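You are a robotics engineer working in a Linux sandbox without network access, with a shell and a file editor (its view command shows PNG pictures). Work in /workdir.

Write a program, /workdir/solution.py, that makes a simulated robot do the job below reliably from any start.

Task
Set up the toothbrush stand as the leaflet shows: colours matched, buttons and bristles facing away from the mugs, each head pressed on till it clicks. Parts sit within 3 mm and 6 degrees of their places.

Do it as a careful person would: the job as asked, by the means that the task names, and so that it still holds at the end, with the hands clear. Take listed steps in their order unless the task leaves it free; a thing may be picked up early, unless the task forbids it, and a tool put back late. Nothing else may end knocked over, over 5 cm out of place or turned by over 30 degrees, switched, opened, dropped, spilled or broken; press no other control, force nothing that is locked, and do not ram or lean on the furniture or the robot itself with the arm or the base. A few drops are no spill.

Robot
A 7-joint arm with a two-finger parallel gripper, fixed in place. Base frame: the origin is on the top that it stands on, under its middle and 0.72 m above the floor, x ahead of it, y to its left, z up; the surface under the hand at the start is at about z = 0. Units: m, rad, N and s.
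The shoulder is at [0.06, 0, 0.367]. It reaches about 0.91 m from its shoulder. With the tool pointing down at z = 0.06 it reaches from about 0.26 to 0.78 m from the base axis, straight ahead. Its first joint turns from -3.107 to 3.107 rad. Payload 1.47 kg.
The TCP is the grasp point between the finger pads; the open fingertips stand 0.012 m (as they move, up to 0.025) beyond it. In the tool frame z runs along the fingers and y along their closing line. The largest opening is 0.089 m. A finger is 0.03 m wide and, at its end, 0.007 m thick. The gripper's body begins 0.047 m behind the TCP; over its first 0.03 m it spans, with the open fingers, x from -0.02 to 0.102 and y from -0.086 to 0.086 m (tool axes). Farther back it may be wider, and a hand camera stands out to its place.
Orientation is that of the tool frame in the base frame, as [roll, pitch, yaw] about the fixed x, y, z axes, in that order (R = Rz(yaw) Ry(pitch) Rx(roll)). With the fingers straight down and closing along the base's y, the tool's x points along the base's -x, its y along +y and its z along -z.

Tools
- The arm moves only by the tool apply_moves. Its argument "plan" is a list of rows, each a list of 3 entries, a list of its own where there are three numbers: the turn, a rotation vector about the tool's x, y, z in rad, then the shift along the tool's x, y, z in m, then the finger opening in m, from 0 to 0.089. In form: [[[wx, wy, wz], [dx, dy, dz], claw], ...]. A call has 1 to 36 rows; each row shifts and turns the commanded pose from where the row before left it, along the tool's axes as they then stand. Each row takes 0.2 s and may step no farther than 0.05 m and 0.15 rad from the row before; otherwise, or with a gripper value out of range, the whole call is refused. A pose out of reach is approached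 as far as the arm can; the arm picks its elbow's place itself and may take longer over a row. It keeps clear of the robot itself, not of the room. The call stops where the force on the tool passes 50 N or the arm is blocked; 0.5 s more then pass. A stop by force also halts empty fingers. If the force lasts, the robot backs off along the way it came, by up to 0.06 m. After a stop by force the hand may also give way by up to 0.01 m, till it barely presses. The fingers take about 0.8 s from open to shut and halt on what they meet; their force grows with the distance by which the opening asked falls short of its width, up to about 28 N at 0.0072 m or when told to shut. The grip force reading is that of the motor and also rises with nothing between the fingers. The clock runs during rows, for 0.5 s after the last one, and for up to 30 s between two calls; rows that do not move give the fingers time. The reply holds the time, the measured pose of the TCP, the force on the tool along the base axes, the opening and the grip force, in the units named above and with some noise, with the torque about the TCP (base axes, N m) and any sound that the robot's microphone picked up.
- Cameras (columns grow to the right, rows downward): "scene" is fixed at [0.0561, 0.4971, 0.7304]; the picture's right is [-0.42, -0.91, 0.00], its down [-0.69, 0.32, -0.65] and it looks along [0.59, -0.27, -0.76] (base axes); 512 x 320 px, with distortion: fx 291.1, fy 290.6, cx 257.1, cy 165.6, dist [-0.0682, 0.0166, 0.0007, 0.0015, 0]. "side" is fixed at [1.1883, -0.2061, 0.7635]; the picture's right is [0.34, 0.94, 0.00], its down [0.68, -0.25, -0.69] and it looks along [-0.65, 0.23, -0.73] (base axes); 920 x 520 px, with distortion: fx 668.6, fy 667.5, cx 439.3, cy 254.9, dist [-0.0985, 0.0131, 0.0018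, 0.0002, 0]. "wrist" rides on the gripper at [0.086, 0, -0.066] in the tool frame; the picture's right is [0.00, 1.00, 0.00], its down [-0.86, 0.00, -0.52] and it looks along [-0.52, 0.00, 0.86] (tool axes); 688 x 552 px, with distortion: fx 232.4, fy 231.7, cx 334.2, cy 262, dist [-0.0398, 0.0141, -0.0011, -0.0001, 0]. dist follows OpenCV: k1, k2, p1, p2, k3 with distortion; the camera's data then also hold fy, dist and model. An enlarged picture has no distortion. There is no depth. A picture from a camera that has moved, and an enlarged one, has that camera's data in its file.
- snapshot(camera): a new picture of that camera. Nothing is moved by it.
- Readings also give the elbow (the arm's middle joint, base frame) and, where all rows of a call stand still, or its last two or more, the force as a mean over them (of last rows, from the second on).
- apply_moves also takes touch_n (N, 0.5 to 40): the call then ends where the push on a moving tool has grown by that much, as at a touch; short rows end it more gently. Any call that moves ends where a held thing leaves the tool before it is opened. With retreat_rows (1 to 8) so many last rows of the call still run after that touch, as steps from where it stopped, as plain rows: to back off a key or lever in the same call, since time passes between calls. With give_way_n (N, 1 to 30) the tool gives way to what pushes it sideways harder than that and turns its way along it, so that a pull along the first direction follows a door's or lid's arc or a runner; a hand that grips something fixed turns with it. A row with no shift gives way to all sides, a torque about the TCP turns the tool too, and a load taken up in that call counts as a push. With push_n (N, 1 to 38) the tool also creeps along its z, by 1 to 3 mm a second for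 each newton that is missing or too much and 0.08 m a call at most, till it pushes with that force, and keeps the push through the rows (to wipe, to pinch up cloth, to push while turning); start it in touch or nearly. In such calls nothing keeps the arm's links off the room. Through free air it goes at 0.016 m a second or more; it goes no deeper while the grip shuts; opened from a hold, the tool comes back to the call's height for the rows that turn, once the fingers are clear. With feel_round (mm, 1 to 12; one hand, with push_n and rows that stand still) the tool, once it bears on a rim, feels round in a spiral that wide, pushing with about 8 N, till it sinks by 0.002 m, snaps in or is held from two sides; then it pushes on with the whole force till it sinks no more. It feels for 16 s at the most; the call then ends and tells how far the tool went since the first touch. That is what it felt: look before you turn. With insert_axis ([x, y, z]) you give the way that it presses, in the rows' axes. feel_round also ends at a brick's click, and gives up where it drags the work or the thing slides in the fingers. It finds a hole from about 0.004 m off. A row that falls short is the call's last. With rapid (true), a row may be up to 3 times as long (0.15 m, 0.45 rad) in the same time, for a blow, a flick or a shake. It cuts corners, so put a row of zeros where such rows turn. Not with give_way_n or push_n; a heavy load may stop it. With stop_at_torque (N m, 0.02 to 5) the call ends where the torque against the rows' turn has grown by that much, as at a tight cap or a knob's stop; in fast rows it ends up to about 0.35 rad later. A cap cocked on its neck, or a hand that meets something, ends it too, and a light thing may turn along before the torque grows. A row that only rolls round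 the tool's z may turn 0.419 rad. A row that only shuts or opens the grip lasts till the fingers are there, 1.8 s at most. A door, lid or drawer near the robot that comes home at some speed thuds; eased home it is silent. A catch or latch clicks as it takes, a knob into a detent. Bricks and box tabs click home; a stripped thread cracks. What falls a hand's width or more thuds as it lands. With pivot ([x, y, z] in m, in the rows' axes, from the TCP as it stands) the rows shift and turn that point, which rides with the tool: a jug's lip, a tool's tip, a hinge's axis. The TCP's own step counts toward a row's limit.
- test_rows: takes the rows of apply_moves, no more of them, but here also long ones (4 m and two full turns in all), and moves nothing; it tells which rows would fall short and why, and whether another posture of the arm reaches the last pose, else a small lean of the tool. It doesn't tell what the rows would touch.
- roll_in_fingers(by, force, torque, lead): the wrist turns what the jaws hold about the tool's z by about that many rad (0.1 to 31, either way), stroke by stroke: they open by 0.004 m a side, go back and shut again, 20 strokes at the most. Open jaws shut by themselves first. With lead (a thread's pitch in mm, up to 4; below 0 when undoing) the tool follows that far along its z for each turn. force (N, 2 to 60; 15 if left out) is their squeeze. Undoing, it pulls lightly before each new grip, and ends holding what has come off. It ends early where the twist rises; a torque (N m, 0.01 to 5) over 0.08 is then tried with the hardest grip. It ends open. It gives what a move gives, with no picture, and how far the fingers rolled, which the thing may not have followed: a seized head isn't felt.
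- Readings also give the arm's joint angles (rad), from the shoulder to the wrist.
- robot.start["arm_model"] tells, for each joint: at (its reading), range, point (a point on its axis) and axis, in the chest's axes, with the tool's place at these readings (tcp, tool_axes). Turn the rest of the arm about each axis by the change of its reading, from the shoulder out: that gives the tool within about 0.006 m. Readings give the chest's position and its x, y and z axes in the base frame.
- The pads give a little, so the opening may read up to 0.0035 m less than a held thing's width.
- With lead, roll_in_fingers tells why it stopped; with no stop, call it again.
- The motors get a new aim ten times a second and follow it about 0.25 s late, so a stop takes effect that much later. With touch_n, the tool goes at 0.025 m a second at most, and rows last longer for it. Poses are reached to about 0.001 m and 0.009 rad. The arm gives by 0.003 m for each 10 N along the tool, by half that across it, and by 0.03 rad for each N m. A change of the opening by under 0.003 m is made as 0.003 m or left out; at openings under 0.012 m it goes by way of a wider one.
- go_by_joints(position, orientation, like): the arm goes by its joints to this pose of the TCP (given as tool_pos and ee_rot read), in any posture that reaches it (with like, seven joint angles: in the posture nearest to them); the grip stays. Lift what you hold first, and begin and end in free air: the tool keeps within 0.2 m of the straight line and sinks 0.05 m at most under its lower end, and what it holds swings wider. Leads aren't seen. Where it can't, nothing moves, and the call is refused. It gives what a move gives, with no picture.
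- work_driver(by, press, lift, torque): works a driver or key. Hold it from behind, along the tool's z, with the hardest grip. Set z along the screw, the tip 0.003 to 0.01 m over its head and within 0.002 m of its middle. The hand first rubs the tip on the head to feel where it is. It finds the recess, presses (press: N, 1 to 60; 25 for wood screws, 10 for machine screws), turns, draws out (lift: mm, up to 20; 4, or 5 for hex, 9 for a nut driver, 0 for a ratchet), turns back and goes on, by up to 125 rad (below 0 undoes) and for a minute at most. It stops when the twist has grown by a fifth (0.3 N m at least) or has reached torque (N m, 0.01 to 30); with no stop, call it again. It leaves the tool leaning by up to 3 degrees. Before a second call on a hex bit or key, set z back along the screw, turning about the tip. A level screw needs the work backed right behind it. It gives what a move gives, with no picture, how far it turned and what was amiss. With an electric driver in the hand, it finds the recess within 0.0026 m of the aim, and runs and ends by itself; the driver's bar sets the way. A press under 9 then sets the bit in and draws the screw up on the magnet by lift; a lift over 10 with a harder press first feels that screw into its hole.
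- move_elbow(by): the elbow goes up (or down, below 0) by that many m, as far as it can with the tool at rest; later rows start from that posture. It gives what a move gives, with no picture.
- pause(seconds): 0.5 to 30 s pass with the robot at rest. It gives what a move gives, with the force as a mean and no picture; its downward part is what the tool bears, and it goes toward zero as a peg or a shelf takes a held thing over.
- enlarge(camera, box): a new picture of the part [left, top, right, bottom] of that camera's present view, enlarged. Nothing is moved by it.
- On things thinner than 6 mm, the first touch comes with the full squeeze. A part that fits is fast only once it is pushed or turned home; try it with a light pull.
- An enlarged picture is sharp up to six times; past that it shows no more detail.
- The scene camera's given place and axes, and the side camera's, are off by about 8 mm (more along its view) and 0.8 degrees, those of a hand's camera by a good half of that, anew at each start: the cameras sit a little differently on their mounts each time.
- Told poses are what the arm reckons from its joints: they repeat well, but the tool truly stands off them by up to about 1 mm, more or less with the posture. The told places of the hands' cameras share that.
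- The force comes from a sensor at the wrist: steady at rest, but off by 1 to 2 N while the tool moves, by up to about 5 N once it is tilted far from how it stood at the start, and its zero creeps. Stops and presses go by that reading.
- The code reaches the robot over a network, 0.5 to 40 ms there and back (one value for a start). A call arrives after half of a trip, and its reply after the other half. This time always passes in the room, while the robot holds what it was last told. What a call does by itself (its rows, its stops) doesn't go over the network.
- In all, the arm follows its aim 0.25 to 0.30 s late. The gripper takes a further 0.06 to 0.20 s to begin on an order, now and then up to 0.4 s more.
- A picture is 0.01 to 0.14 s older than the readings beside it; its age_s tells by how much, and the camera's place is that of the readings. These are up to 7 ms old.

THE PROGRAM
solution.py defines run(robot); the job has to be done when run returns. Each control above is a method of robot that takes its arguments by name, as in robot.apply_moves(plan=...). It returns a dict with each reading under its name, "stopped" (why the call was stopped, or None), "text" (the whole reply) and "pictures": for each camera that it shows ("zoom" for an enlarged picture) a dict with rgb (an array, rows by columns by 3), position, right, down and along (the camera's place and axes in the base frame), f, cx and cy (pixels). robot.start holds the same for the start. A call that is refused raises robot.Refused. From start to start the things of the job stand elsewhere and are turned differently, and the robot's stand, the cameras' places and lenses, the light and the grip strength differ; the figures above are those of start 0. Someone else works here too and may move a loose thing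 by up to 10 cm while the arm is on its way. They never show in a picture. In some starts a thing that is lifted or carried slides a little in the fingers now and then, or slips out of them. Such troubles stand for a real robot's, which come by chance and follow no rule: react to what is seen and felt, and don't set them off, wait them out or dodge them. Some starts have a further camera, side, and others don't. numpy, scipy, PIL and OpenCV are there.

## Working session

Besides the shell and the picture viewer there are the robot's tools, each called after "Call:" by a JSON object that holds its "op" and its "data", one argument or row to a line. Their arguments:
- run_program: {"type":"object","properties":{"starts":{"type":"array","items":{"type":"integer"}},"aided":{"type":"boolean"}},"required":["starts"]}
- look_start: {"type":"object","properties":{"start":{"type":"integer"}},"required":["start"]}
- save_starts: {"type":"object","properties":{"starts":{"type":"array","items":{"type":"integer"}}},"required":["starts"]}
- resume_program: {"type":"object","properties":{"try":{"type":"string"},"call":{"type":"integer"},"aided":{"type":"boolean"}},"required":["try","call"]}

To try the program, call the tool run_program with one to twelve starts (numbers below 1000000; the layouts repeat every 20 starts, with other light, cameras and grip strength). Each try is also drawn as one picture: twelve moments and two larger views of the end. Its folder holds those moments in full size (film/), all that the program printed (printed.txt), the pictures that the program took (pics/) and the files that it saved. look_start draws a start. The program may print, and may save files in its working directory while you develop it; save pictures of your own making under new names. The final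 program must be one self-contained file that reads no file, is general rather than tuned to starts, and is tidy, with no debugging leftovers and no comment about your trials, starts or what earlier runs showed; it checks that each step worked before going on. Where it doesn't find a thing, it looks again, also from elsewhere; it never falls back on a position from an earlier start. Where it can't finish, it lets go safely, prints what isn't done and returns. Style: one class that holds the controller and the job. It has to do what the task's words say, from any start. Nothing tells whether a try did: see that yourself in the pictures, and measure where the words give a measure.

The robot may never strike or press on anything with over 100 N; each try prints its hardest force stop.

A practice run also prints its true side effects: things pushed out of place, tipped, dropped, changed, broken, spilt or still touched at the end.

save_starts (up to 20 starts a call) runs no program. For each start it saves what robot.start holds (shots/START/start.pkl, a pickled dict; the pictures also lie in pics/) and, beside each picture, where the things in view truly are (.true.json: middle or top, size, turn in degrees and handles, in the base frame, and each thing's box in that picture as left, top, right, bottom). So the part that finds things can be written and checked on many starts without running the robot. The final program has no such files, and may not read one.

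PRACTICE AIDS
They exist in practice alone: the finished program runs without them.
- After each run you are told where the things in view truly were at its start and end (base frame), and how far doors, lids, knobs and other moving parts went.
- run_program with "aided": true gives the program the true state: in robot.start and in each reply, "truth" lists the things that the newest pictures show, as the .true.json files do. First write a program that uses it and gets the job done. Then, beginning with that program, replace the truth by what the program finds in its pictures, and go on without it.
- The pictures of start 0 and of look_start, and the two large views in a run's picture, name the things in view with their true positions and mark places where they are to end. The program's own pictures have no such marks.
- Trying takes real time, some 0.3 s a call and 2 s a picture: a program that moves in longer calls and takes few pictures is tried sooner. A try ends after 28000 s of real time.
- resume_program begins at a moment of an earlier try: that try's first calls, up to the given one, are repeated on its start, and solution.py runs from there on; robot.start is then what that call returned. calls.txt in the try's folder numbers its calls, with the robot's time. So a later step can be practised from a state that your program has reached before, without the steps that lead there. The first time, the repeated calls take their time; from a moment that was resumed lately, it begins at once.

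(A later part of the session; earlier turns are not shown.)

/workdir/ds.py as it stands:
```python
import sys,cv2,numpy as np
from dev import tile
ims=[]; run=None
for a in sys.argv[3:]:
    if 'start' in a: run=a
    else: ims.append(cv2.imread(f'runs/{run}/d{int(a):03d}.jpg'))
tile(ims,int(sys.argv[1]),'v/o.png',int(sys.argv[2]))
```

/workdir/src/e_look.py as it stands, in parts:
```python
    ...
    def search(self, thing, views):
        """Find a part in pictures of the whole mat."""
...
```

```bash
cd /workdir && sed -n '/|c385\]/,/|c406\]/p' runs/016_start403/log.txt | grep -v "   \. " | cut -c1-200; python3 - <<'E'
import re,glob,numpy as np
rows=[]
for d in sorted(glob.glob('/workdir/runs/01[3-6]_start*')):
    for l in open(d+'/log.txt'):
        m=re.search(r'c(\d+)\]   > .* q (\[[^]]*\])',l)
        if m: rows.append((d[-12:],int(m[1]),eval(m[2])))
q=np.array([r[2] for r in rows])
print(len(q)); 
for lo,hi in ((-3.2,-2.6),(-2.6,-2.3),(-2.3,-2),(-2,-1.5),(-1.5,1.5),(1.5,2),(2,2.3),(2.3,2.6),(2.6,3.2)):
    s=(q[:,6]>=lo)&(q[:,6]<hi)
    if s.any(): print(lo,hi,s.sum(),np.percentile(abs(q[s,2]),[50,90,99,100]))
big=[r for r in rows if abs(r[2][2])>0.75]
seen=set()
for r in big:
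    if (r[0],r[1]//25) not in seen: seen.add((r[0],r[1]//25)); print(r)
E
```

```text
[666|c385] load head 0.75 1.27 (438.9,-512.4,42.3) yaw 72.1 tilt 1.0 change d[-0.5, 1.0, 0.4] r[1.0, 0.3, -0.1]
[671|c386]   > 23  [0.3277, -0.3033, 0.2576] F [0.0, 0.2, -0.3] w 0.014 28.0 q [-0.9, -0.2, 0.0, 2.5, 0.1, 0.8, -0.6] 
[671|c387] load head 1.21 1.21 (328.2,-305.5,222.0) yaw 89.2 tilt 0.4 change d[-0.3, -0.2, -0.0] r[-0.0, -0.2, -0.0]
[673|c388]   > 8  [0.3271, -0.3047, 0.218] F [0.0, 0.2, -0.1] w 0.014 28.2 q [-0.9, -0.1, -0.0, 2.5, 0.1, 0.6, -0.7] 
[673|c389] seat yellow handle 0.65 (325.9,-306.0,26.1) yaw 90.4 tilt 0.0 change d[-2.8, -0.4, 0.1] r[-0.0, -0.0, 0.0]
[673|c390] load head 1.2 1.2 (327.7,-306.8,182.2) yaw 89.9 tilt 0.2 change d[0.0, 0.1, 0.2] r[0.1, 0.1, -0.1]
[675|c391]   > 3  [0.3275, -0.3041, 0.2159] F [0.0, 0.3, -0.2] w 0.014 28.7 q [-0.9, -0.1, -0.0, 2.5, 0.1, 0.6, -0.7] 
[676|c392]   > 6 {'touch_n': 4} [0.3287, -0.3031, 0.2112] F [0.0, 0.2, -0.1] w 0.014 27.8 q [-0.9, -0.1, -0.0, 2.5, 0.1, 0.6, -0.6] 
[676|c392] entry d[0.6, 0.4, -1.6] r[-0.2, 0.0, 0.2]
[680|c393]   > 22 {'touch_n': 6} [0.3285, -0.304, 0.202] F [-0.2, 0.2, 1.8] w 0.014 28.6 q [-0.8, -0.1, -0.0, 2.5, 0.1, 0.6, -0.6] stopped in row 15: TOUCH
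[680|c393] down d[0.4, -0.5, 8.2] r[-0.2, 0.0, -0.2]
[680|c394] load head 1.19 1.19 (329.3,-306.3,166.4) yaw 89.4 tilt 0.4 change d[0.3, -0.1, -0.2] r[-0.1, -0.3, 0.0]
[682|c395]   > 3 {'touch_n': 20} [0.328, -0.3032, 0.2014] F [-0.7, 0.5, 5.1] w 0.014 28.0 q [-0.8, -0.1, -0.0, 2.5, 0.1, 0.6, -0.7] 
[682|c395] stroke [-0.7  0.3  5.4] d[0.4, 0.3, 7.8] r[0.0, 0.3, -0.0]
[684|c396]   > 3 {'touch_n': 20} [0.3286, -0.3042, 0.201] F [-0.4, 0.2, 6.9] w 0.014 28.3 q [-0.8, -0.1, -0.0, 2.5, 0.1, 0.6, -0.7] 
[684|c396] stroke [-0.4  0.   7.2] d[1.0, -0.7, 7.4] r[-0.2, -0.2, 0.0]
[685|c397]   > 3 {'touch_n': 20} [0.3266, -0.3027, 0.201] F [0.6, -0.4, 2.2] w 0.014 27.8 q [-0.8, -0.1, -0.0, 2.5, 0.1, 0.6, -0.7] 
[685|c397] stroke [ 0.6 -0.6  2.5] d[-1.0, 0.8, 7.4] r[-0.0, -0.2, 0.1]
[686|c398]   > 2 {'touch_n': 20} [0.3276, -0.303, 0.2011] F [-0.1, 0.2, 2.7] w 0.014 27.8 q [-0.8, -0.1, -0.0, 2.5, 0.1, 0.6, -0.7] 
[686|c398] stroke [-0.1  0.   3. ] d[-0.0, 0.5, 7.5] r[0.5, 0.3, 0.1]
[687|c399]   > 3  [0.3276, -0.303, 0.201] F [-0.1, 0.4, 2.6] w 0.034 0.0 q [-0.8, -0.1, -0.0, 2.5, 0.1, 0.6, -0.7]  heard: thud
[690|c400]   > 10  [0.3268, -0.3027, 0.2881] F [-0.2, 0.2, -0.6] w 0.034 0.0 q [-0.8, -0.2, -0.0, 2.4, 0.1, 0.9, -0.6] 
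[690|c401] placed head [0.57, 0.3, 0.15, 0.6] (328.0,-309.5,158.1) yaw -98.9 tilt 4.4 d[-0.7, -3.8, 0.1] r[4.0, 5.2, 171.3]
[696|c402]   > 23  [0.331, -0.3083, 0.2813] F [-0.7, 0.1, -0.4] w 0.0308 0.0 q [1.0, -1.2, -1.3, 2.1, -1.1, 1.7, -2.7] 
[702|c403]   > 24 {'touch_n': 5} [0.3319, -0.3082, 0.1926] F [-0.7, 0.1, 0.0] w 0.0308 0.0 q [1.0, -1.2, -1.5, 2.2, -1.3, 1.6, -2.7] 
[702|c404] sight head 0.19 (328.0,-309.3,158.1) yaw -98.9 tilt 5.1 d[0.1, 0.2, -0.0] r[-0.6, 0.3, 0.0]
[702|c404] SETBACK the head is not where it was
[705|c405]   > 11  [0.3316, -0.3074, 0.2933] F [-0.7, 0.1, -0.5] w 0.0308 0.0 q [1.0, -1.2, -1.3, 2.1, -1.1, 1.7, -2.7] 
[708|c406]   > 15  [0.3089, -0.3518, 0.26] F [-0.6, 0.4, -0.6] w 0.0888 0.0 q [1.0, -1.6, -1.2, 2.2, -1.4, 2.0, -3.1] stopped in row 8: the force on the tool passed its limit at 50 N (the readings are
15237
-3.2 -2.6 22 [0.9   1.29  1.458 1.5  ]
-2.6 -2.3 156 [0.4   2.55  2.745 2.8  ]
-2.3 -2 267 [0.3 2.5 2.7 2.7]
-2 -1.5 972 [0.3 1.8 2.5 2.7]
-1.5 1.5 12709 [0.3 2.2 2.7 3. ]
1.5 2 770 [0.3 0.7 2.7 2.8]
2 2.3 153 [0.2 0.5 2.6 2.6]
2.3 2.6 170 [1.1 2.7 2.8 2.8]
2.6 3.2 18 [2.2 2.5 2.5 2.5]
('013_start100', 1, [1.3, -0.5, -0.8, 2.2, -0.3, 1.3, -2.4])
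('013_start100', 128, [-0.1, -0.8, 0.9, 2.9, 0.4, 1.2, -0.8])
('013_start100', 155, [-0.5, -0.3, 0.8, 2.9, 0.2, 0.6, -0.4])
('013_start100', 176, [-0.1, -0.5, 0.8, 2.8, 0.5, 0.9, -0.1])
('013_start100', 200, [-0.4, -0.1, 0.8, 2.9, 0.2, 0.4, -1.4])
('014_start201', 99, [-1.1, 0.1, 0.9, 2.4, 0.0, 0.7, -2.1])
('014_start201', 108, [-1.1, 0.2, 0.8, 2.4, -0.1, 0.6, -2.0])
('014_start201', 126, [-1.0, -0.2, 1.1, 2.8, 0.3, 0.4, -2.6])
('014_start201', 150, [-1.9, -0.3, 2.1, 2.5, 0.4, 0.6, -1.2])
('014_start201', 176, [-1.9, 0.7, 2.5, 2.9, -0.4, 1.2, 0.2])
('014_start201', 201, [-2.2, 0.7, 2.4, 2.8, -0.5, 1.1, 0.2])
('014_start201', 226, [-2.5, -1.0, 2.6, 1.6, 0.7, 0.7, -2.1])
('014_start201', 250, [-2.4, -0.8, 2.5, 1.9, 0.7, 0.6, -2.1])
('014_start201', 276, [-2.2, -0.6, 2.0, 2.0, 0.6, 1.0, -1.1])
('014_start201', 301, [-1.2, -0.2, 1.3, 2.5, 0.4, 0.7, -1.3])
('014_start201', 326, [-1.2, -0.4, 1.2, 2.6, 0.6, 0.7, -0.7])
('014_start201', 350, [-1.0, -0.5, 1.0, 2.4, 0.6, 1.0, -0.7])
('014_start201', 379, [-1.5, 0.3, 1.4, 2.3, -0.3, 0.9, -1.1])
('014_start201', 400, [-1.3, 0.3, 1.3, 2.3, -0.4, 0.8, -1.1])
('014_start201', 425, [-3.1, -1.3, 2.3, 0.9, 1.1, 1.1, -1.0])
('014_start201', 450, [-2.6, -0.4, 2.4, 2.1, 0.7, 0.5, -0.8])
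('014_start201', 475, [-2.7, -0.5, 2.3, 1.8, 0.4, 1.1, -1.3])
('014_start201', 501, [-2.4, -0.4, 2.1, 2.0, 0.4, 1.0, -1.2])
('014_start201', 525, [-2.4, -0.4, 2.2, 2.1, 0.5, 0.8, -1.2])
('014_start201', 550, [-2.3, -0.3, 2.1, 2.0, 0.3, 1.0, -1.2])
('014_start203', 94, [-0.2, 0.1, -0.8, 2.5, -0.5, 0.5, 1.5])
('014_start203', 309, [-1.7, -0.2, 0.8, 2.5, 0.3, 0.7, -0.6])
('014_start203', 325, [-1.7, -0.3, 0.8, 2.4, 0.3, 0.9, -0.6])
('014_start203', 358, [-1.8, 0.2, 0.9, 2.2, -0.2, 0.9, -1.3])
('014_start203', 375, [-1.8, 0.2, 0.9, 2.2, -0.3, 0.8, -1.3])
('014_start203', 504, [-1.7, 0.1, 0.8, 2.1, 0.0, 0.9, -1.6])
('014_start204', 170, [-0.0, 0.2, 0.8, 2.0, -0.1, 1.0, -1.1])
('014_start204', 185, [-0.2, 0.2, 0.8, 2.0, -0.2, 1.0, -0.1])
('014_start204', 202, [-1.4, 0.7, 1.6, 2.2, -0.7, 1.1, -1.1])
('014_start204', 225, [-1.8, -0.3, 2.2, 2.0, 0.3, 1.0, -0.4])
('014_start204', 250, [-1.8, -0.2, 2.5, 2.0, 0.2, 1.0, -1.3])
('014_start204', 276, [-2.5, 0.3, 2.4, 2.6, -0.4, 0.4, 0.3])
('014_start204', 300, [-2.6, -0.6, 2.4, 1.8, 0.4, 0.9, -1.1])
('014_start204', 325, [-2.1, -0.2, 2.4, 2.4, 0.1, 0.7, -0.8])
('014_start204', 350, [-2.4, -0.5, 2.4, 2.1, 0.3, 0.8, -1.3])
('014_start204', 376, [-2.3, -0.7, 2.7, 1.9, 0.5, 0.7, -2.0])
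('014_start204', 400, [-1.9, -0.6, 2.4, 2.2, 0.7, 0.7, -0.8])
('014_start204', 425, [-2.8, -1.3, 2.5, 0.9, 0.7, 1.1, -1.1])
('014_start204', 451, [-1.6, -0.4, 1.6, 2.3, 0.5, 0.9, -0.5])
('014_start204', 475, [-1.4, -0.2, 1.4, 2.3, 0.2, 0.9, -0.9])
('014_start204', 501, [-1.2, -0.3, 1.4, 2.4, 0.4, 0.8, -0.4])
('014_start204', 536, [-0.9, 0.5, 0.9, 1.9, -0.5, 1.0, -0.6])
('014_start204', 550, [-0.8, 0.6, 0.8, 1.9, -0.5, 0.9, -0.5])
('014_start204', 576, [-0.7, -0.3, 0.8, 2.6, 0.5, 0.4, -0.4])
('014_start205', 1, [1.6, -0.6, -1.1, 2.1, -0.5, 1.4, -2.4])
('014_start205', 130, [0.2, -0.8, 0.9, 2.9, 0.6, 1.1, -0.8])
('014_start205', 156, [-0.2, -0.2, 0.9, 2.9, 0.4, 0.6, -0.1])
('014_start205', 176, [-0.0, -0.4, 1.0, 2.6, 0.4, 0.9, -0.1])
('014_start205', 200, [-0.7, -0.0, 1.4, 2.8, 0.1, 0.4, -1.0])
('014_start205', 225, [-0.8, 0.3, 0.8, 2.1, -0.3, 0.9, -0.6])
('014_start205', 252, [-0.6, -0.1, 0.9, 2.5, 0.1, 0.8, -0.5])
('014_start205', 275, [-0.5, 0.3, 0.8, 2.2, -0.5, 1.0, -0.2])
('014_start205', 312, [-0.7, -0.1, 0.9, 2.4, 0.1, 0.8, -0.1])
('014_start205', 325, [-0.7, 0.0, 0.9, 2.4, -0.0, 0.8, -0.1])
('014_start206', 127, [0.0, -0.6, 0.8, 2.8, 0.5, 1.0, 0.0])
('014_start206', 151, [-0.3, -0.5, 0.8, 2.8, 0.4, 0.9, -0.4])
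('014_start206', 175, [-0.1, -0.4, 1.1, 3.0, 0.5, 0.8, -0.3])
('014_start206', 200, [-0.2, -0.5, 0.8, 3.0, 0.5, 0.8, -0.4])
('014_start206', 226, [-0.9, 0.6, 1.1, 1.9, -0.6, 1.1, -1.6])
('014_start207', 126, [-0.2, -0.6, 0.9, 2.8, 0.6, 1.0, -0.2])
('014_start207', 150, [-0.6, -0.5, 1.0, 2.7, 0.5, 0.9, -0.7])
('014_start207', 176, [-1.8, 0.3, 2.3, 2.9, -0.4, 0.7, 0.2])
('014_start207', 201, [-2.7, -0.8, 2.3, 1.7, 0.5, 1.1, -0.9])
('014_start207', 227, [-2.6, -0.3, 2.4, 2.1, 0.3, 0.8, -0.9])
('014_start207', 250, [-2.6, -0.7, 2.2, 1.8, 0.7, 1.0, -1.8])
('014_start207', 275, [-1.9, -0.6, 1.9, 2.0, 0.4, 1.1, -1.0])
('014_start207', 300, [-2.9, -1.2, 2.2, 1.1, 1.0, 1.1, -0.6])
('014_start207', 325, [-1.1, -0.4, 1.1, 2.4, 0.4, 1.0, -1.1])
('014_start207', 350, [-2.8, -1.2, 2.4, 1.2, 0.8, 1.1, -2.0])
('014_start207', 375, [-1.7, -0.4, 1.5, 2.2, 0.5, 1.0, -1.3])
('014_start207', 400, [-2.7, -0.4, 2.4, 2.2, 0.7, 0.5, -0.7])
('014_start207', 425, [-2.7, -0.5, 2.3, 1.8, 0.4, 1.1, -1.3])
('014_start207', 450, [-2.4, -0.4, 2.2, 2.1, 0.5, 0.8, -1.3])
('014_start207', 476, [-2.7, -0.7, 2.3, 1.6, 0.4, 0.9, 0.3])
('014_start208', 127, [0.1, -0.8, 0.8, 2.9, 0.5, 1.2, -0.7])
('014_start208', 154, [-0.2, -0.3, 0.8, 3.0, 0.4, 0.6, -0.4])
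('014_start208', 175, [-0.2, -0.2, 1.1, 2.9, 0.5, 0.5, 0.1])
('014_start208', 201, [-0.8, 0.1, 0.8, 2.4, -0.2, 0.7, -1.3])
('014_start208', 244, [-0.7, -0.3, 0.8, 2.6, 0.3, 0.8, -1.2])
('014_start208', 250, [-0.7, -0.3, 0.9, 2.6, 0.3, 0.7, -1.1])
('014_start208', 275, [-0.9, 0.1, 1.0, 2.3, -0.2, 1.0, -0.3])
('014_start208', 310, [-0.8, -0.4, 0.9, 2.6, 0.4, 0.9, -0.4])
('014_start208', 326, [-0.7, -0.5, 0.8, 2.5, 0.4, 1.1, -0.4])
('014_start208', 367, [-1.1, -0.2, 1.1, 2.4, 0.2, 0.8, -1.5])
('014_start208', 376, [-1.2, 0.0, 1.2, 2.4, -0.1, 0.8, -1.2])
('014_start208', 400, [-1.2, -0.3, 1.1, 2.4, 0.4, 0.9, -1.1])
('014_start208', 426, [-1.2, 0.3, 1.0, 2.2, -0.3, 0.6, -0.3])
('014_start208', 450, [-1.2, 0.4, 1.1, 2.0, -0.4, 1.0, -0.7])
('014_start208', 476, [-1.0, 0.4, 1.0, 2.2, -0.5, 0.9, -0.5])
('014_start208', 501, [-2.2, 0.7, 2.1, 2.6, -1.0, 0.7, 0.7])
('014_start209', 147, [-0.6, -0.6, 1.0, 2.7, 0.5, 0.9, -0.9])
('014_start209', 151, [-0.6, -0.6, 1.0, 2.7, 0.5, 0.9, -0.9])
('014_start209', 176, [-0.4, -0.2, 1.2, 2.9, 0.4, 0.5, -0.6])
('014_start209', 217, [-0.5, -0.3, 0.8, 2.9, 0.3, 0.6, -0.5])
('014_start209', 233, [-0.6, 0.8, 0.9, 1.8, -0.8, 0.9, -1.2])
('014_start209', 250, [-0.9, 0.6, 0.8, 1.9, -0.5, 0.9, -1.0])
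('014_start209', 275, [-1.1, 0.4, 0.9, 2.1, -0.4, 0.9, -1.0])
('014_start209', 308, [-0.7, 0.0, 0.9, 2.3, -0.3, 1.0, -0.7])
('014_start209', 330, [-0.8, -0.3, 0.8, 2.6, 0.4, 0.7, -0.5])
('014_start209', 373, [-0.9, 0.0, 0.9, 2.3, -0.1, 0.8, -1.3])
('014_start209', 375, [-0.9, 0.1, 0.9, 2.3, -0.2, 0.8, -1.2])
('014_start209', 400, [-0.9, -0.0, 0.8, 2.3, 0.0, 0.9, -0.9])
('014_start209', 431, [-0.9, 0.4, 0.8, 1.8, -0.3, 1.1, -0.8])
('014_start209', 457, [-0.9, 0.3, 0.9, 2.1, -0.4, 0.9, -1.1])
('014_start209', 475, [-0.9, 0.2, 0.9, 2.0, -0.3, 1.0, -1.3])
('014_start209', 500, [-0.9, 0.2, 0.8, 2.1, -0.2, 0.9, -0.8])
('014_start210', 1, [-1.7, -0.9, 1.1, 2.1, 0.8, 1.5, 2.3])
('014_start212', 1, [-1.8, -0.9, 1.1, 2.1, 0.8, 1.5, 2.2])
('014_start212', 95, [1.2, 0.2, -1.2, 2.5, -0.2, 0.5, 1.5])
('014_start212', 100, [0.8, 0.4, -0.8, 2.5, 0.1, 0.3, 1.3])
('014_start218', 358, [1.3, 0.5, -0.8, 2.0, -0.3, 0.5, 1.3])
('015_start300', 146, [-2.0, 0.6, 1.9, 2.7, -0.8, 0.8, -1.7])
('015_start300', 151, [-1.8, 0.5, 1.7, 2.7, -0.8, 0.6, -1.8])
('015_start300', 176, [-0.7, 0.2, 1.1, 2.1, -0.2, 1.0, -0.1])
('015_start300', 201, [-2.1, 0.4, 2.6, 2.8, -0.2, 0.9, 0.5])
('015_start300', 225, [-2.1, 0.4, 2.5, 2.7, -0.3, 0.9, 0.1])
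('015_start300', 250, [-2.0, 0.2, 2.5, 2.9, -0.3, 0.7, 0.1])
('015_start300', 276, [-2.6, -0.7, 2.5, 1.7, 0.4, 1.1, -0.6])
('015_start300', 300, [-2.2, -0.0, 2.1, 2.2, 0.2, 0.9, -1.7])
('015_start300', 325, [0.8, -0.7, -0.8, 2.7, -0.5, 1.0, -1.1])
('015_start302', 236, [-0.3, -0.4, -0.8, 2.8, -0.4, 0.7, -1.2])
('015_start302', 268, [-0.4, -0.6, -0.8, 2.9, -0.6, 0.8, -1.3])
('015_start302', 299, [-0.4, -0.6, -0.8, 2.9, -0.6, 0.8, -1.3])
('015_start302', 376, [-0.6, -0.2, -0.8, 2.6, 0.1, 0.5, -0.9])
('015_start302', 412, [-0.3, 1.3, -1.0, 1.3, 0.0, 1.3, -1.2])
('015_start302', 651, [0.5, 0.3, -0.8, 2.3, 0.3, 0.9, -0.3])
('015_start302', 675, [0.6, 0.2, -0.8, 2.6, 0.3, 0.4, -0.5])
('015_start302', 700, [0.6, -0.2, -0.9, 2.6, -0.3, 0.7, -0.1])
('015_start302', 725, [0.7, 0.2, -0.9, 2.6, 0.4, 0.4, -0.5])
('015_start302', 751, [0.8, 0.2, -1.0, 2.6, 0.3, 0.5, -0.5])
('015_start302', 775, [0.8, -0.3, -1.1, 2.6, -0.4, 0.7, 0.0])
('015_start302', 801, [0.7, -0.2, -0.8, 2.9, -0.3, 0.5, 0.5])
('015_start302', 826, [1.7, -1.1, -2.7, 1.3, -0.3, 0.9, 1.4])
('015_start302', 850, [1.6, -0.8, -2.2, 1.9, -0.8, 0.9, -0.2])
('015_start302', 875, [1.5, -0.7, -2.1, 1.9, -0.7, 1.0, -0.2])
('015_start302', 900, [1.6, -0.8, -2.2, 1.9, -0.9, 0.9, -0.2])
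('015_start302', 925, [1.6, -0.8, -2.2, 1.9, -0.8, 0.9, -0.2])
('015_start302', 950, [2.0, -0.6, -2.7, 1.9, -0.4, 0.7, -0.5])
('015_start302', 975, [1.4, -0.4, -2.3, 2.2, 0.2, 0.4, -1.2])
('015_start302', 1000, [1.8, -0.7, -2.7, 1.9, -0.5, 0.5, 0.2])
('015_start302', 1025, [1.4, -0.9, -2.5, 1.9, -0.6, 0.5, -0.5])
('015_start302', 1052, [1.5, -0.4, -2.3, 1.8, -0.7, 0.9, 0.9])
('015_start302', 1076, [1.6, -0.8, -2.7, 1.8, -0.5, 0.7, 2.3])
('015_start302', 1100, [1.6, -0.9, -2.7, 1.7, -0.5, 0.6, 2.3])
('015_start302', 1125, [1.6, -0.9, -2.7, 1.7, -0.5, 0.7, 2.3])
('015_start302', 1150, [1.6, -0.9, -2.7, 1.7, -0.6, 0.6, 2.4])
('015_start302', 1176, [1.6, -0.8, -2.7, 1.8, -0.5, 0.7, 2.3])
('015_start302', 1200, [1.9, -0.9, -2.7, 1.6, -0.5, 0.7, -1.3])
('015_start302', 1226, [1.6, -0.9, -2.7, 1.6, -0.3, 0.7, 1.9])
('015_start302', 1251, [1.6, -1.2, -2.3, 1.3, -0.9, 1.1, -0.6])
('015_start302', 1275, [1.6, -1.0, -2.7, 1.5, -0.6, 0.8, -0.8])
('015_start302', 1300, [1.6, -1.0, -2.7, 1.5, -0.6, 0.8, -0.8])
('015_start302', 1325, [1.5, -0.7, -2.6, 1.5, -0.4, 1.0, -0.9])
('015_start302', 1350, [1.6, -0.8, -2.6, 1.6, -0.5, 0.9, -0.9])
('015_start302', 1375, [1.6, -1.0, -2.7, 1.5, -0.6, 0.8, -0.8])
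('015_start302', 1400, [1.6, -1.0, -2.7, 1.5, -0.6, 0.8, 1.7])
('015_start302', 1427, [1.4, -0.5, -2.2, 1.8, -0.7, 0.9, 1.0])
('015_start305', 158, [-0.1, -0.4, 1.1, 2.6, 0.5, 0.9, -0.1])
('015_start305', 175, [-0.9, 0.2, 1.3, 2.5, -0.4, 0.7, -0.3])
('015_start305', 201, [-1.6, 0.4, 2.3, 2.7, -0.5, 0.8, -0.5])
('015_start305', 226, [-2.0, 0.6, 2.7, 2.9, -0.3, 0.9, 0.4])
('015_start305', 251, [-1.8, -0.1, 2.3, 2.4, 0.1, 0.7, -1.9])
('015_start305', 335, [0.9, 0.5, -1.0, 2.1, 0.6, 0.9, -0.7])
('015_start305', 350, [1.3, 0.8, -0.8, 2.0, 0.9, 0.8, 0.4])
('015_start305', 378, [1.5, -0.3, -1.1, 2.5, -0.3, 0.9, -0.2])
('015_start305', 400, [1.4, 0.4, -1.2, 2.1, 0.2, 1.1, -0.7])
('015_start305', 425, [2.4, -0.1, -2.2, 2.5, -0.1, 0.6, 1.9])
('015_start305', 450, [2.6, -0.8, -2.3, 1.7, -0.8, 0.9, 0.3])
('015_start305', 475, [2.8, -0.9, -2.4, 2.0, -1.0, 0.7, 0.2])
('015_start305', 501, [2.7, -0.5, -2.4, 2.1, -0.5, 0.7, 0.9])
('015_start305', 525, [2.5, -1.0, -2.3, 1.9, 0.1, 0.7, 1.2])
('015_start305', 551, [2.7, -0.9, -2.5, 1.9, -0.9, 0.7, -0.1])
('015_start305', 576, [2.7, -0.9, -2.4, 1.8, -0.9, 0.8, -0.0])
('015_start305', 601, [2.7, -0.9, -2.4, 1.9, -0.9, 0.8, 0.1])
('015_start305', 625, [2.7, -0.9, -2.4, 1.9, -0.9, 0.7, 0.1])
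('015_start305', 651, [2.4, -0.7, -2.5, 1.8, -0.6, 0.8, -0.7])
('015_start305', 675, [2.4, -0.8, -2.6, 1.9, -0.7, 0.6, -0.7])
('015_start305', 700, [2.7, -1.1, -2.5, 1.2, -0.7, 1.0, 0.3])
('015_start305', 725, [2.5, -1.1, -2.4, 1.5, -0.9, 0.9, -0.4])
('015_start305', 750, [2.5, -1.1, -2.4, 1.5, -0.9, 0.9, -0.4])
('015_start305', 775, [2.4, -0.9, -2.3, 1.6, -0.8, 1.0, -0.4])
('015_start305', 800, [2.4, -0.9, -2.3, 1.6, -0.8, 1.0, -0.4])
('015_start305', 825, [2.5, -1.0, -2.3, 1.6, -0.9, 0.9, -0.3])
('015_start305', 850, [2.5, -1.1, -2.4, 1.5, -0.9, 0.9, -0.4])
('015_start305', 875, [2.2, -1.1, -2.4, 1.5, -0.9, 0.9, -0.7])
('015_start305', 900, [2.1, -0.9, -2.3, 1.6, -0.8, 1.0, -0.7])
('015_start305', 925, [2.1, -0.9, -2.3, 1.6, -0.8, 1.0, -0.7])
('015_start305', 950, [2.2, -1.1, -2.4, 1.6, -0.9, 0.9, -0.6])
('015_start305', 976, [2.3, -1.1, -2.4, 1.5, -0.9, 0.8, -0.3])
('015_start305', 1000, [2.4, -1.1, -2.3, 1.4, -0.9, 1.0, -0.5])
('015_start305', 1025, [2.4, -0.7, -2.5, 1.8, -0.6, 0.8, -0.6])
('015_start305', 1050, [2.4, -0.8, -2.5, 1.7, -0.6, 0.9, -0.6])
('015_start305', 1075, [2.5, -1.0, -2.5, 1.4, -0.7, 0.9, -0.6])
('015_start305', 1100, [2.5, -1.0, -2.6, 1.6, -0.7, 0.8, -0.6])
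('015_start305', 1125, [2.5, -1.0, -2.6, 1.6, -0.7, 0.8, -0.5])
('015_start307', 66, [-0.9, 0.0, 0.9, 2.2, 0.1, 0.9, -1.7])
('015_start307', 251, [0.5, 0.0, -0.9, 2.2, 0.0, 0.9, 1.3])
('015_start307', 285, [0.5, 1.4, -1.0, 1.4, -0.1, 0.8, 1.9])
('015_start307', 309, [-0.9, 0.0, 0.8, 2.2, 0.1, 0.9, -1.7])
('015_start307', 326, [-0.9, 0.1, 1.0, 2.5, -0.3, 0.7, -0.7])
('015_start307', 351, [-0.6, -0.5, 1.0, 2.7, 0.5, 0.9, -0.7])
('015_start307', 376, [-1.9, 0.7, 2.5, 2.9, -0.4, 1.2, 0.2])
('015_start307', 401, [-2.0, 0.3, 2.1, 2.9, -0.6, 0.7, 0.1])
('015_start307', 425, [-2.3, 0.5, 2.5, 2.8, -0.4, 0.9, 0.3])
('015_start307', 450, [-2.5, -0.7, 2.8, 2.0, 0.6, 0.5, -2.5])
('015_start307', 476, [-2.5, -0.6, 2.1, 1.8, 0.6, 1.0, -1.7])
('015_start307', 500, [-1.7, -0.6, 2.0, 2.3, 0.7, 0.9, -1.0])
('015_start307', 525, [-2.5, -0.6, 2.7, 2.3, 0.8, 0.5, -2.5])
('015_start307', 551, [-2.3, -0.3, 2.3, 2.1, -0.0, 1.0, -0.8])
('015_start307', 576, [-1.0, -0.3, 1.1, 2.6, 0.5, 0.7, -0.6])
('015_start307', 600, [-0.9, -0.3, 0.9, 2.4, 0.3, 1.0, -1.0])
('015_start307', 627, [-1.6, 0.3, 1.6, 2.2, -0.2, 0.9, -1.4])
('015_start307', 659, [-0.8, 0.7, 0.8, 1.9, 0.0, 0.7, 1.7])
('015_start307', 697, [-0.9, 0.1, 0.8, 2.3, -0.1, 0.8, -1.3])
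('015_start307', 700, [-0.9, 0.1, 0.8, 2.3, -0.2, 0.7, -1.3])
('015_start307', 825, [-0.8, 0.0, 0.8, 2.2, 0.1, 0.9, -1.7])
('015_start311', 1, [-1.8, -0.9, 1.1, 2.1, 0.8, 1.6, 2.2])
('015_start311', 282, [0.3, 0.7, -0.8, 1.7, 0.5, 1.0, 1.5])
('015_start311', 319, [0.3, 0.7, -0.8, 1.7, 0.5, 1.0, 1.5])
('015_start313', 121, [0.1, 0.9, -0.8, 1.3, 0.6, 1.2, 1.5])
('015_start313', 144, [0.2, 1.1, -0.8, 0.9, 0.4, 1.4, 1.7])
('015_start313', 156, [0.2, 1.0, -0.8, 1.8, 0.6, 0.6, 1.1])
('015_start313', 197, [0.6, 1.5, -1.2, 1.5, 0.2, 0.8, 1.7])
('015_start313', 444, [-1.0, 0.4, 0.8, 2.1, 0.4, 0.8, -1.9])
('015_start313', 640, [-0.9, 0.5, 0.8, 1.7, -0.7, 0.9, 0.9])
('015_start313', 651, [-1.3, -0.4, 1.4, 2.2, 0.5, 1.0, -0.6])
('015_start313', 675, [-1.3, -0.3, 1.1, 2.3, 0.3, 1.0, -1.2])
('015_start313', 702, [-1.1, 0.5, 0.9, 1.9, -0.5, 1.0, -0.8])
('015_start313', 725, [-1.2, 0.4, 0.9, 1.9, -0.4, 1.0, -0.8])
('015_start313', 751, [-1.0, -0.5, 0.9, 2.7, 0.8, 0.7, -0.9])
('015_start313', 775, [-0.9, -0.5, 0.9, 2.5, 0.4, 1.0, -1.2])
('015_start313', 801, [-2.3, -0.9, 2.1, 1.7, 0.1, 1.4, -1.0])
('015_start313', 826, [-2.3, -0.8, 2.1, 1.8, 0.1, 1.3, -1.1])
('015_start313', 850, [-2.3, -0.9, 2.1, 1.8, 0.2, 1.3, -1.0])
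('015_start313', 875, [-2.2, -0.2, 1.9, 2.2, 0.3, 0.9, -1.2])
('015_start313', 901, [-0.7, -0.1, 0.9, 2.3, 0.1, 0.9, -0.3])
('015_start314', 187, [1.3, 0.2, -1.0, 2.3, 0.3, 0.7, 1.6])
('015_start314', 234, [0.9, 0.5, -0.9, 2.0, 0.5, 0.9, 1.5])
('015_start314', 267, [1.4, 1.6, -1.1, 1.3, 0.3, 1.5, 2.1])
('015_start314', 423, [0.7, 0.6, -0.8, 1.8, 0.5, 0.9, 0.2])
('015_start314', 425, [0.9, 0.6, -1.1, 2.0, 0.7, 1.0, 1.4])
('015_start315', 218, [0.3, 1.6, -1.1, 1.1, 0.2, 1.0, 1.8])
('015_start315', 285, [0.3, 1.5, -1.0, 1.3, -0.1, 0.7, 1.8])
('015_start315', 310, [-1.2, 0.1, 1.1, 2.2, -0.0, 0.9, -1.6])
('015_start315', 333, [-0.9, -0.1, 0.8, 2.4, -0.0, 0.9, -0.7])
('015_start315', 350, [-1.0, 0.3, 0.8, 2.2, -0.4, 0.8, -0.3])
('015_start315', 379, [-1.2, 0.3, 0.8, 2.1, 0.2, 0.7, -0.7])
('015_start315', 423, [-0.7, 0.8, 0.8, 1.6, -0.6, 1.0, -1.6])
('015_start315', 433, [-1.1, 0.1, 0.9, 2.3, -0.1, 0.8, -1.2])
('015_start315', 455, [-1.1, -0.2, 1.0, 2.5, 0.2, 0.8, -1.4])
('015_start315', 478, [-1.2, 0.3, 0.9, 2.1, -0.3, 0.8, -0.7])
('015_start315', 502, [-0.8, 0.5, 0.8, 2.0, -0.7, 1.0, -0.6])
('015_start315', 550, [-1.2, -0.4, 1.0, 2.5, 0.5, 0.8, -0.8])
('015_start315', 575, [-1.1, -0.3, 0.9, 2.4, 0.3, 0.9, -1.2])
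('015_start315', 600, [-1.3, 0.2, 1.0, 2.3, -0.3, 0.8, -1.3])
('015_start315', 636, [-1.2, 0.4, 0.8, 2.2, -0.2, 0.4, -0.3])
('015_start315', 652, [-1.3, 0.2, 1.0, 2.1, -0.1, 0.5, -0.4])
('015_start315', 684, [-1.0, 0.6, 0.9, 1.9, -0.6, 0.9, -1.0])
('015_start315', 700, [-1.1, 0.5, 1.0, 2.0, -0.7, 1.0, -1.1])
('015_start315', 728, [-1.2, -0.2, 0.9, 2.5, 0.5, 0.4, -0.3])
('015_start317', 1, [-1.7, -0.9, 1.1, 2.1, 0.8, 1.5, 2.3])
('015_start317', 125, [1.4, 0.5, -1.3, 2.5, 0.2, 0.5, 1.3])
('015_start317', 150, [2.4, -0.9, -2.2, 1.8, -0.9, 0.9, -0.8])
('015_start317', 176, [2.5, -0.6, -2.2, 1.9, -0.6, 0.9, -0.2])
('015_start317', 200, [2.8, -0.6, -2.3, 1.8, -0.5, 1.0, -1.2])
('015_start317', 225, [2.8, -1.0, -2.4, 1.8, -1.0, 0.7, -0.9])
('015_start317', 251, [2.7, -0.9, -2.3, 1.9, -0.9, 0.8, -0.9])
('015_start317', 276, [2.7, -1.0, -2.3, 1.8, -1.0, 0.8, -0.9])
('015_start317', 301, [2.7, -1.0, -2.4, 1.9, -1.0, 0.7, -0.9])
('015_start317', 325, [2.7, -1.0, -2.4, 1.8, -1.0, 0.8, -0.9])
('015_start317', 350, [2.7, -0.9, -2.3, 1.9, -0.9, 0.8, -0.9])
('015_start317', 375, [1.7, 0.2, -1.2, 2.7, 0.4, 0.4, -1.1])
('015_start317', 416, [1.2, 0.5, -1.0, 2.0, 0.6, 0.9, 1.4])
('015_start317', 1000, [-0.1, -0.8, 0.8, 2.9, 0.6, 1.0, -0.9])
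('015_start317', 1025, [-0.4, 0.5, 0.8, 1.9, -0.5, 0.9, -0.1])
('015_start317', 1058, [-0.4, 0.5, 0.8, 1.9, -0.5, 0.9, -0.1])
('015_start317', 1079, [-0.4, 0.5, 0.8, 1.9, -0.4, 0.9, -0.1])
('015_start317', 1101, [-0.4, 0.5, 0.8, 1.9, -0.4, 0.9, -0.1])
('015_start317', 1125, [-0.3, 0.5, 0.8, 1.9, -0.4, 0.9, -0.1])
('015_start319', 152, [-1.2, 1.5, 1.0, 1.4, 0.1, 1.0, -2.0])
('015_start319', 273, [1.3, 1.5, -1.0, 1.2, 0.2, 1.6, 2.1])
('015_start319', 351, [-0.2, -0.7, 1.0, 2.8, 0.7, 1.1, -0.4])
('015_start319', 494, [-0.3, 0.1, 0.8, 2.2, -0.1, 0.9, -0.2])
('016_start403', 95, [-0.1, -0.0, -0.9, 2.5, -0.5, 0.6, 1.5])
('016_start403', 104, [-0.2, 0.2, -0.8, 2.5, -0.3, 0.4, 1.4])
('016_start403', 402, [1.0, -1.2, -1.3, 2.1, -1.1, 1.7, -2.7])
('016_start404', 127, [-0.2, -0.7, 0.8, 2.9, 0.5, 1.0, -0.8])
('016_start404', 150, [-0.2, -0.4, 1.0, 2.6, 0.4, 0.9, -0.3])
('016_start404', 176, [-0.2, -0.4, 1.3, 2.9, 0.5, 0.6, -0.9])
('016_start404', 200, [-1.8, -0.3, 1.8, 2.3, 0.4, 0.8, -1.5])
('016_start404', 226, [-2.1, -0.5, 2.0, 2.1, 0.6, 0.9, -1.5])
('016_start404', 250, [-2.4, -0.7, 2.2, 1.9, 0.7, 0.9, -1.6])
('016_start404', 276, [-2.8, -1.3, 2.3, 1.0, 0.8, 1.2, -1.1])
('016_start404', 300, [-2.8, -1.3, 2.2, 0.9, 0.9, 1.3, -0.4])
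('016_start404', 325, [-1.0, -0.4, 1.1, 2.4, 0.4, 1.0, -0.9])
('016_start404', 350, [-1.2, 0.2, 1.3, 2.3, -0.3, 0.8, -1.0])
('016_start404', 376, [-0.9, -0.1, 1.0, 2.2, 0.1, 1.0, -1.4])
('016_start404', 400, [-0.9, 0.2, 0.8, 2.2, -0.1, 0.6, -0.4])
('016_start404', 425, [-0.8, 0.4, 0.8, 1.8, -0.3, 1.0, -0.7])
('016_start404', 496, [-0.8, -0.0, 0.9, 2.2, 0.1, 0.9, -1.7])
('016_start412', 95, [1.1, 0.1, -1.1, 2.4, -0.4, 0.6, 1.7])
('016_start412', 100, [0.8, 0.4, -0.8, 2.5, -0.0, 0.3, 1.4])
('016_start413', 1, [-1.7, -0.9, 1.1, 2.1, 0.8, 1.6, 2.3])
('016_start414', 106, [0.5, 0.0, -0.8, 2.5, 0.0, 0.7, 1.8])
('016_start414', 182, [0.9, -0.1, -0.8, 2.9, -0.3, 0.3, -2.0])
('016_start414', 209, [0.0, 0.9, -0.8, 1.5, 0.5, 0.6, 0.5])
('016_start414', 504, [-1.1, 1.4, 0.9, 1.3, 0.2, 1.0, -2.0])
('016_start414', 535, [0.6, -0.1, -0.8, 2.3, -0.1, 0.9, 1.4])
('016_start414', 586, [-0.6, 0.1, 1.1, 2.2, -0.1, 0.9, -0.2])
('016_start415', 1, [1.5, -0.6, -1.0, 2.1, -0.5, 1.3, -2.5])
('016_start415', 134, [-0.4, -0.3, 0.9, 3.0, 0.5, 0.5, -0.3])
('016_start415', 176, [-0.3, -0.3, 0.8, 3.0, 0.1, 0.7, -0.4])
('016_start415', 224, [-1.0, 0.1, 0.8, 2.3, -0.1, 0.8, -0.9])
('016_start415', 226, [-1.0, 0.1, 0.8, 2.3, -0.2, 0.8, -0.9])
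('016_start415', 251, [-0.9, -0.1, 0.8, 2.5, 0.1, 0.7, -0.7])
('016_start417', 1, [1.1, -0.4, -0.9, 2.2, -0.4, 1.3, -2.8])
('016_start417', 95, [1.5, 0.5, -1.4, 2.5, 0.1, 0.5, 1.3])
('016_start417', 100, [1.1, 0.6, -1.0, 2.5, 0.3, 0.3, 1.3])
('016_start418', 202, [0.2, -0.7, 0.9, 2.8, 0.6, 1.0, -0.6])
('016_start418', 225, [-0.2, -0.6, 1.0, 2.7, 0.5, 0.9, -1.1])
('016_start418', 250, [-0.2, -0.3, 1.0, 3.0, 0.4, 0.5, -1.2])
('016_start418', 275, [-1.6, 0.5, 2.2, 2.9, -0.6, 0.9, 0.3])
('016_start418', 301, [-1.9, 0.1, 2.4, 2.5, -0.1, 0.3, 0.1])
('016_start418', 326, [-2.2, -0.7, 2.4, 1.6, 0.6, 1.1, -1.8])
('016_start418', 350, [-1.8, -0.8, 2.2, 1.8, 0.4, 1.1, -1.3])
('016_start418', 375, [-1.7, -0.8, 2.2, 1.8, 0.5, 1.0, -1.2])
('016_start418', 401, [-2.4, -1.3, 2.3, 0.9, 0.9, 1.1, -0.7])
('016_start418', 425, [-0.6, -0.3, 1.1, 2.3, 0.3, 1.0, -1.3])
('016_start419', 1, [-1.8, -0.9, 1.1, 2.1, 0.7, 1.5, 2.2])
('016_start419', 204, [0.1, -0.3, 0.8, 3.0, 0.3, 0.7, -0.2])
('016_start419', 261, [-0.9, 0.1, 0.8, 2.3, -0.1, 0.8, -0.8])
('016_start419', 276, [-1.0, -0.1, 1.0, 2.5, 0.1, 0.7, -1.1])
('016_start419', 300, [-0.9, 0.4, 0.8, 2.0, -0.4, 1.0, -0.4])
('016_start419', 325, [-0.9, 0.0, 1.1, 2.5, -0.2, 0.8, -0.5])
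('016_start419', 350, [-0.8, -0.3, 1.0, 2.6, 0.3, 0.7, -0.3])
('016_start419', 382, [-1.0, -0.2, 1.0, 2.4, 0.2, 0.9, -1.5])
('016_start419', 400, [-1.1, -0.0, 1.1, 2.5, 0.0, 0.7, -1.4])
('016_start419', 425, [-1.2, -0.3, 1.1, 2.4, 0.4, 0.9, -1.1])
('016_start419', 450, [-1.2, 0.3, 1.0, 2.2, -0.3, 0.6, -0.2])
('016_start419', 475, [-1.1, 0.4, 1.0, 2.0, -0.4, 1.0, -0.7])
('016_start419', 501, [-1.1, 0.3, 1.1, 2.2, -0.5, 0.9, -1.0])
('016_start419', 525, [-2.4, -0.6, 2.1, 1.8, 0.5, 0.8, 0.2])
```

```bash
cd /workdir && cat > hl.py <<'E'
import re,glob,sys,numpy as np
for d in sorted(sum((glob.glob(f'runs/{p}_start*') for p in sys.argv[1:]),[])):
    out=[]; cur=None
    for l in open(d+'/log.txt'):
        m=re.match(r'\[\d+\|c(\d+)\] (\w+) (.*)',l)
        if not m: continue
        if m[2]=='PLAN': cur=dict(c=m[1],down=[],ld=[],g=re.search(r'lean (\S+) heading (\S+)',m[3]).groups()) if m[3].startswith('head') else None; out+=[cur] if cur else []
        elif cur and m[2]=='down': cur['down'].append(eval(re.search(r'd(\[.*?\])',m[3])[1])[2])
        elif cur and m[2]=='load' and not cur['down']: cur['ld'].append(eval(re.search(r' d(\[.*?\])',m[3])[1])+eval(re.search(r' r(\[.*?\])',m[3])[1])+[float(m[3].split()[2])])
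    for c in out:
        if c['down']:
            a=np.array(c['ld']); s=a[:,:6].sum(0)
            print(d[-3:],c['c'],*c['g'],'first x%.1f z%.1f t%.1f'%tuple(a[0,[0,2,4]]),'| sum x%.1f y%.1f z%.1f t%.1f'%tuple(s[[0,1,2,4]]),'q%.2f'%a[-1,6],'down',*[round(x) for x in c['down']])
E
python3 hl.py 013 014 016 | awk '{if ($(NF)>=14 || $(NF)<=9 || NF>17 || NR%4==0) print}'
```

```text
100 300 -0.1 60 first x0.0 z-0.0 t-0.2 | sum x0.4 y0.4 z-0.4 t-0.5 q1.36 down 20 20 14
100 471 -0.0 90 first x-1.4 z1.5 t0.9 | sum x-1.5 y-0.2 z2.4 t1.2 q1.22 down 11
102 454 -0.0 90 first x0.5 z0.3 t0.3 | sum x1.4 y-1.2 z-1.4 t-1.2 q1.12 down 20 21 15
102 530 0.1 120 first x-0.1 z0.4 t0.6 | sum x-0.6 y-0.6 z0.3 t0.4 q1.08 down 10
201 367 -0.0 120 first x-2.0 z0.3 t-0.8 | sum x-2.4 y-0.6 z0.6 t-0.5 q1.06 down 20 19 13
201 422 -0.3 45 first x0.2 z-0.1 t0.0 | sum x-0.4 y-0.8 z-0.0 t0.1 q1.51 down 19 12
201 489 -0.0 90 first x-1.1 z1.3 t0.7 | sum x-1.5 y-0.8 z1.8 t1.1 q1.17 down 12
203 298 -0.1 60 first x-0.1 z0.2 t0.0 | sum x0.4 y0.8 z-0.3 t-0.1 q1.27 down 14
203 451 0.1 60 first x-0.6 z0.5 t1.2 | sum x-0.6 y0.0 z0.3 t1.1 q0.99 down 11
205 300 -0.0 60 first x-2.3 z1.8 t1.0 | sum x-2.1 y-1.0 z1.5 t1.0 q0.96 down 18 13
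206 309 -0.0 120 first x-0.5 z0.8 t0.9 | sum x-0.7 y-0.3 z1.0 t1.0 q1.12 down -1
206 479 -0.2 90 first x-0.3 z0.3 t0.4 | sum x-0.4 y0.0 z0.6 t0.2 q1.30 down 11
207 428 -0.0 90 first x-0.7 z1.4 t1.4 | sum x-0.6 y0.6 z1.3 t1.1 q1.27 down 11
208 355 -0.0 120 first x-1.0 z0.1 t-0.0 | sum x-3.5 y0.3 z3.6 t2.7 q1.15 down 9
208 455 0.1 90 first x-0.7 z0.6 t0.2 | sum x-1.6 y-0.4 z2.2 t1.7 q1.25 down 9
209 445 0.1 120 first x-0.3 z0.6 t1.2 | sum x-1.6 y0.6 z1.9 t3.2 q1.05 down 12
210 339 -0.0 60 first x-0.9 z2.0 t2.5 | sum x-0.8 y-0.6 z2.1 t2.8 q0.87 down 17 12
210 457 0.1 90 first x-0.5 z1.0 t0.9 | sum x-1.2 y-0.6 z2.0 t1.9 q1.21 down 12
212 307 -0.1 60 first x0.1 z0.1 t0.1 | sum x-0.5 y0.3 z0.5 t0.3 q1.25 down 18 10
212 447 0.1 90 first x-0.9 z0.7 t0.6 | sum x-1.3 y0.1 z1.8 t1.8 q1.16 down 11
218 297 -0.2 60 first x-0.3 z0.5 t0.3 | sum x-0.7 y-0.1 z0.7 t0.5 q1.13 down 5
218 347 -0.6 330 first x-1.7 z1.8 t0.6 | sum x-1.3 y0.6 z2.1 t0.7 q1.35 down 9
218 448 0.1 120 first x-0.0 z0.1 t1.2 | sum x0.0 y-0.2 z0.3 t1.2 q0.98 down 14
402 451 0.1 90 first x-0.2 z0.6 t0.5 | sum x-0.1 y0.7 z2.0 t4.0 q1.11 down 11
403 298 -0.1 60 first x-1.7 z2.3 t1.8 | sum x-2.4 y-0.0 z3.0 t2.4 q1.18 down 16
403 375 -0.1 75 first x-0.5 z0.4 t0.3 | sum x-0.8 y0.9 z0.6 t0.2 q1.20 down 8
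404 336 -0.0 120 first x-0.9 z1.4 t1.4 | sum x-0.8 y0.9 z2.0 t1.5 q1.30 down 9
411 300 -0.0 60 first x1.1 z0.4 t1.2 | sum x-0.6 y0.8 z3.2 t3.7 q1.07 down 15
411 356 -1.1 168 first x1.2 z0.4 t1.4 | sum x-0.7 y1.5 z0.9 t1.0 q1.59 down 2
411 483 -0.1 60 first x-0.6 z2.0 t1.3 | sum x-0.9 y0.8 z2.5 t1.9 q1.03 down 16
411 539 0.1 60 first x1.0 z0.3 t1.3 | sum x1.8 y0.7 z0.1 t1.5 q0.95 down 12
412 468 0.1 120 first x0.1 z1.4 t-0.0 | sum x-0.7 y1.1 z2.6 t1.3 q1.00 down 12
413 510 -0.0 90 first x-0.9 z1.7 t2.5 | sum x-1.4 y0.4 z2.3 t2.9 q1.23 down 12
415 397 -0.4 30 first x0.5 z-0.5 t0.4 | sum x-2.1 y-0.2 z3.5 t2.0 q1.41 down 9
415 514 0.1 60 first x-0.9 z1.2 t1.3 | sum x-1.7 y0.5 z2.4 t2.6 q0.76 down 10
416 449 0.1 120 first x-0.9 z0.8 t1.3 | sum x-0.6 y-0.2 z1.1 t1.5 q0.94 down 12
417 458 0.1 120 first x-0.7 z1.5 t2.5 | sum x-0.9 y1.2 z1.4 t2.5 q1.03 down 12
418 548 0.1 120 first x-0.6 z1.0 t2.2 | sum x-0.8 y0.9 z1.5 t2.5 q1.05 down 12
419 481 0.1 120 first x-0.9 z1.3 t0.9 | sum x-0.8 y-0.1 z1.4 t1.2 q1.12 down 12
```

```bash
cd /workdir && python3 ds.py 4 480 016_start411 311 315 316 320 497 498 502 016_start403 389
```

```text
(no output)
```

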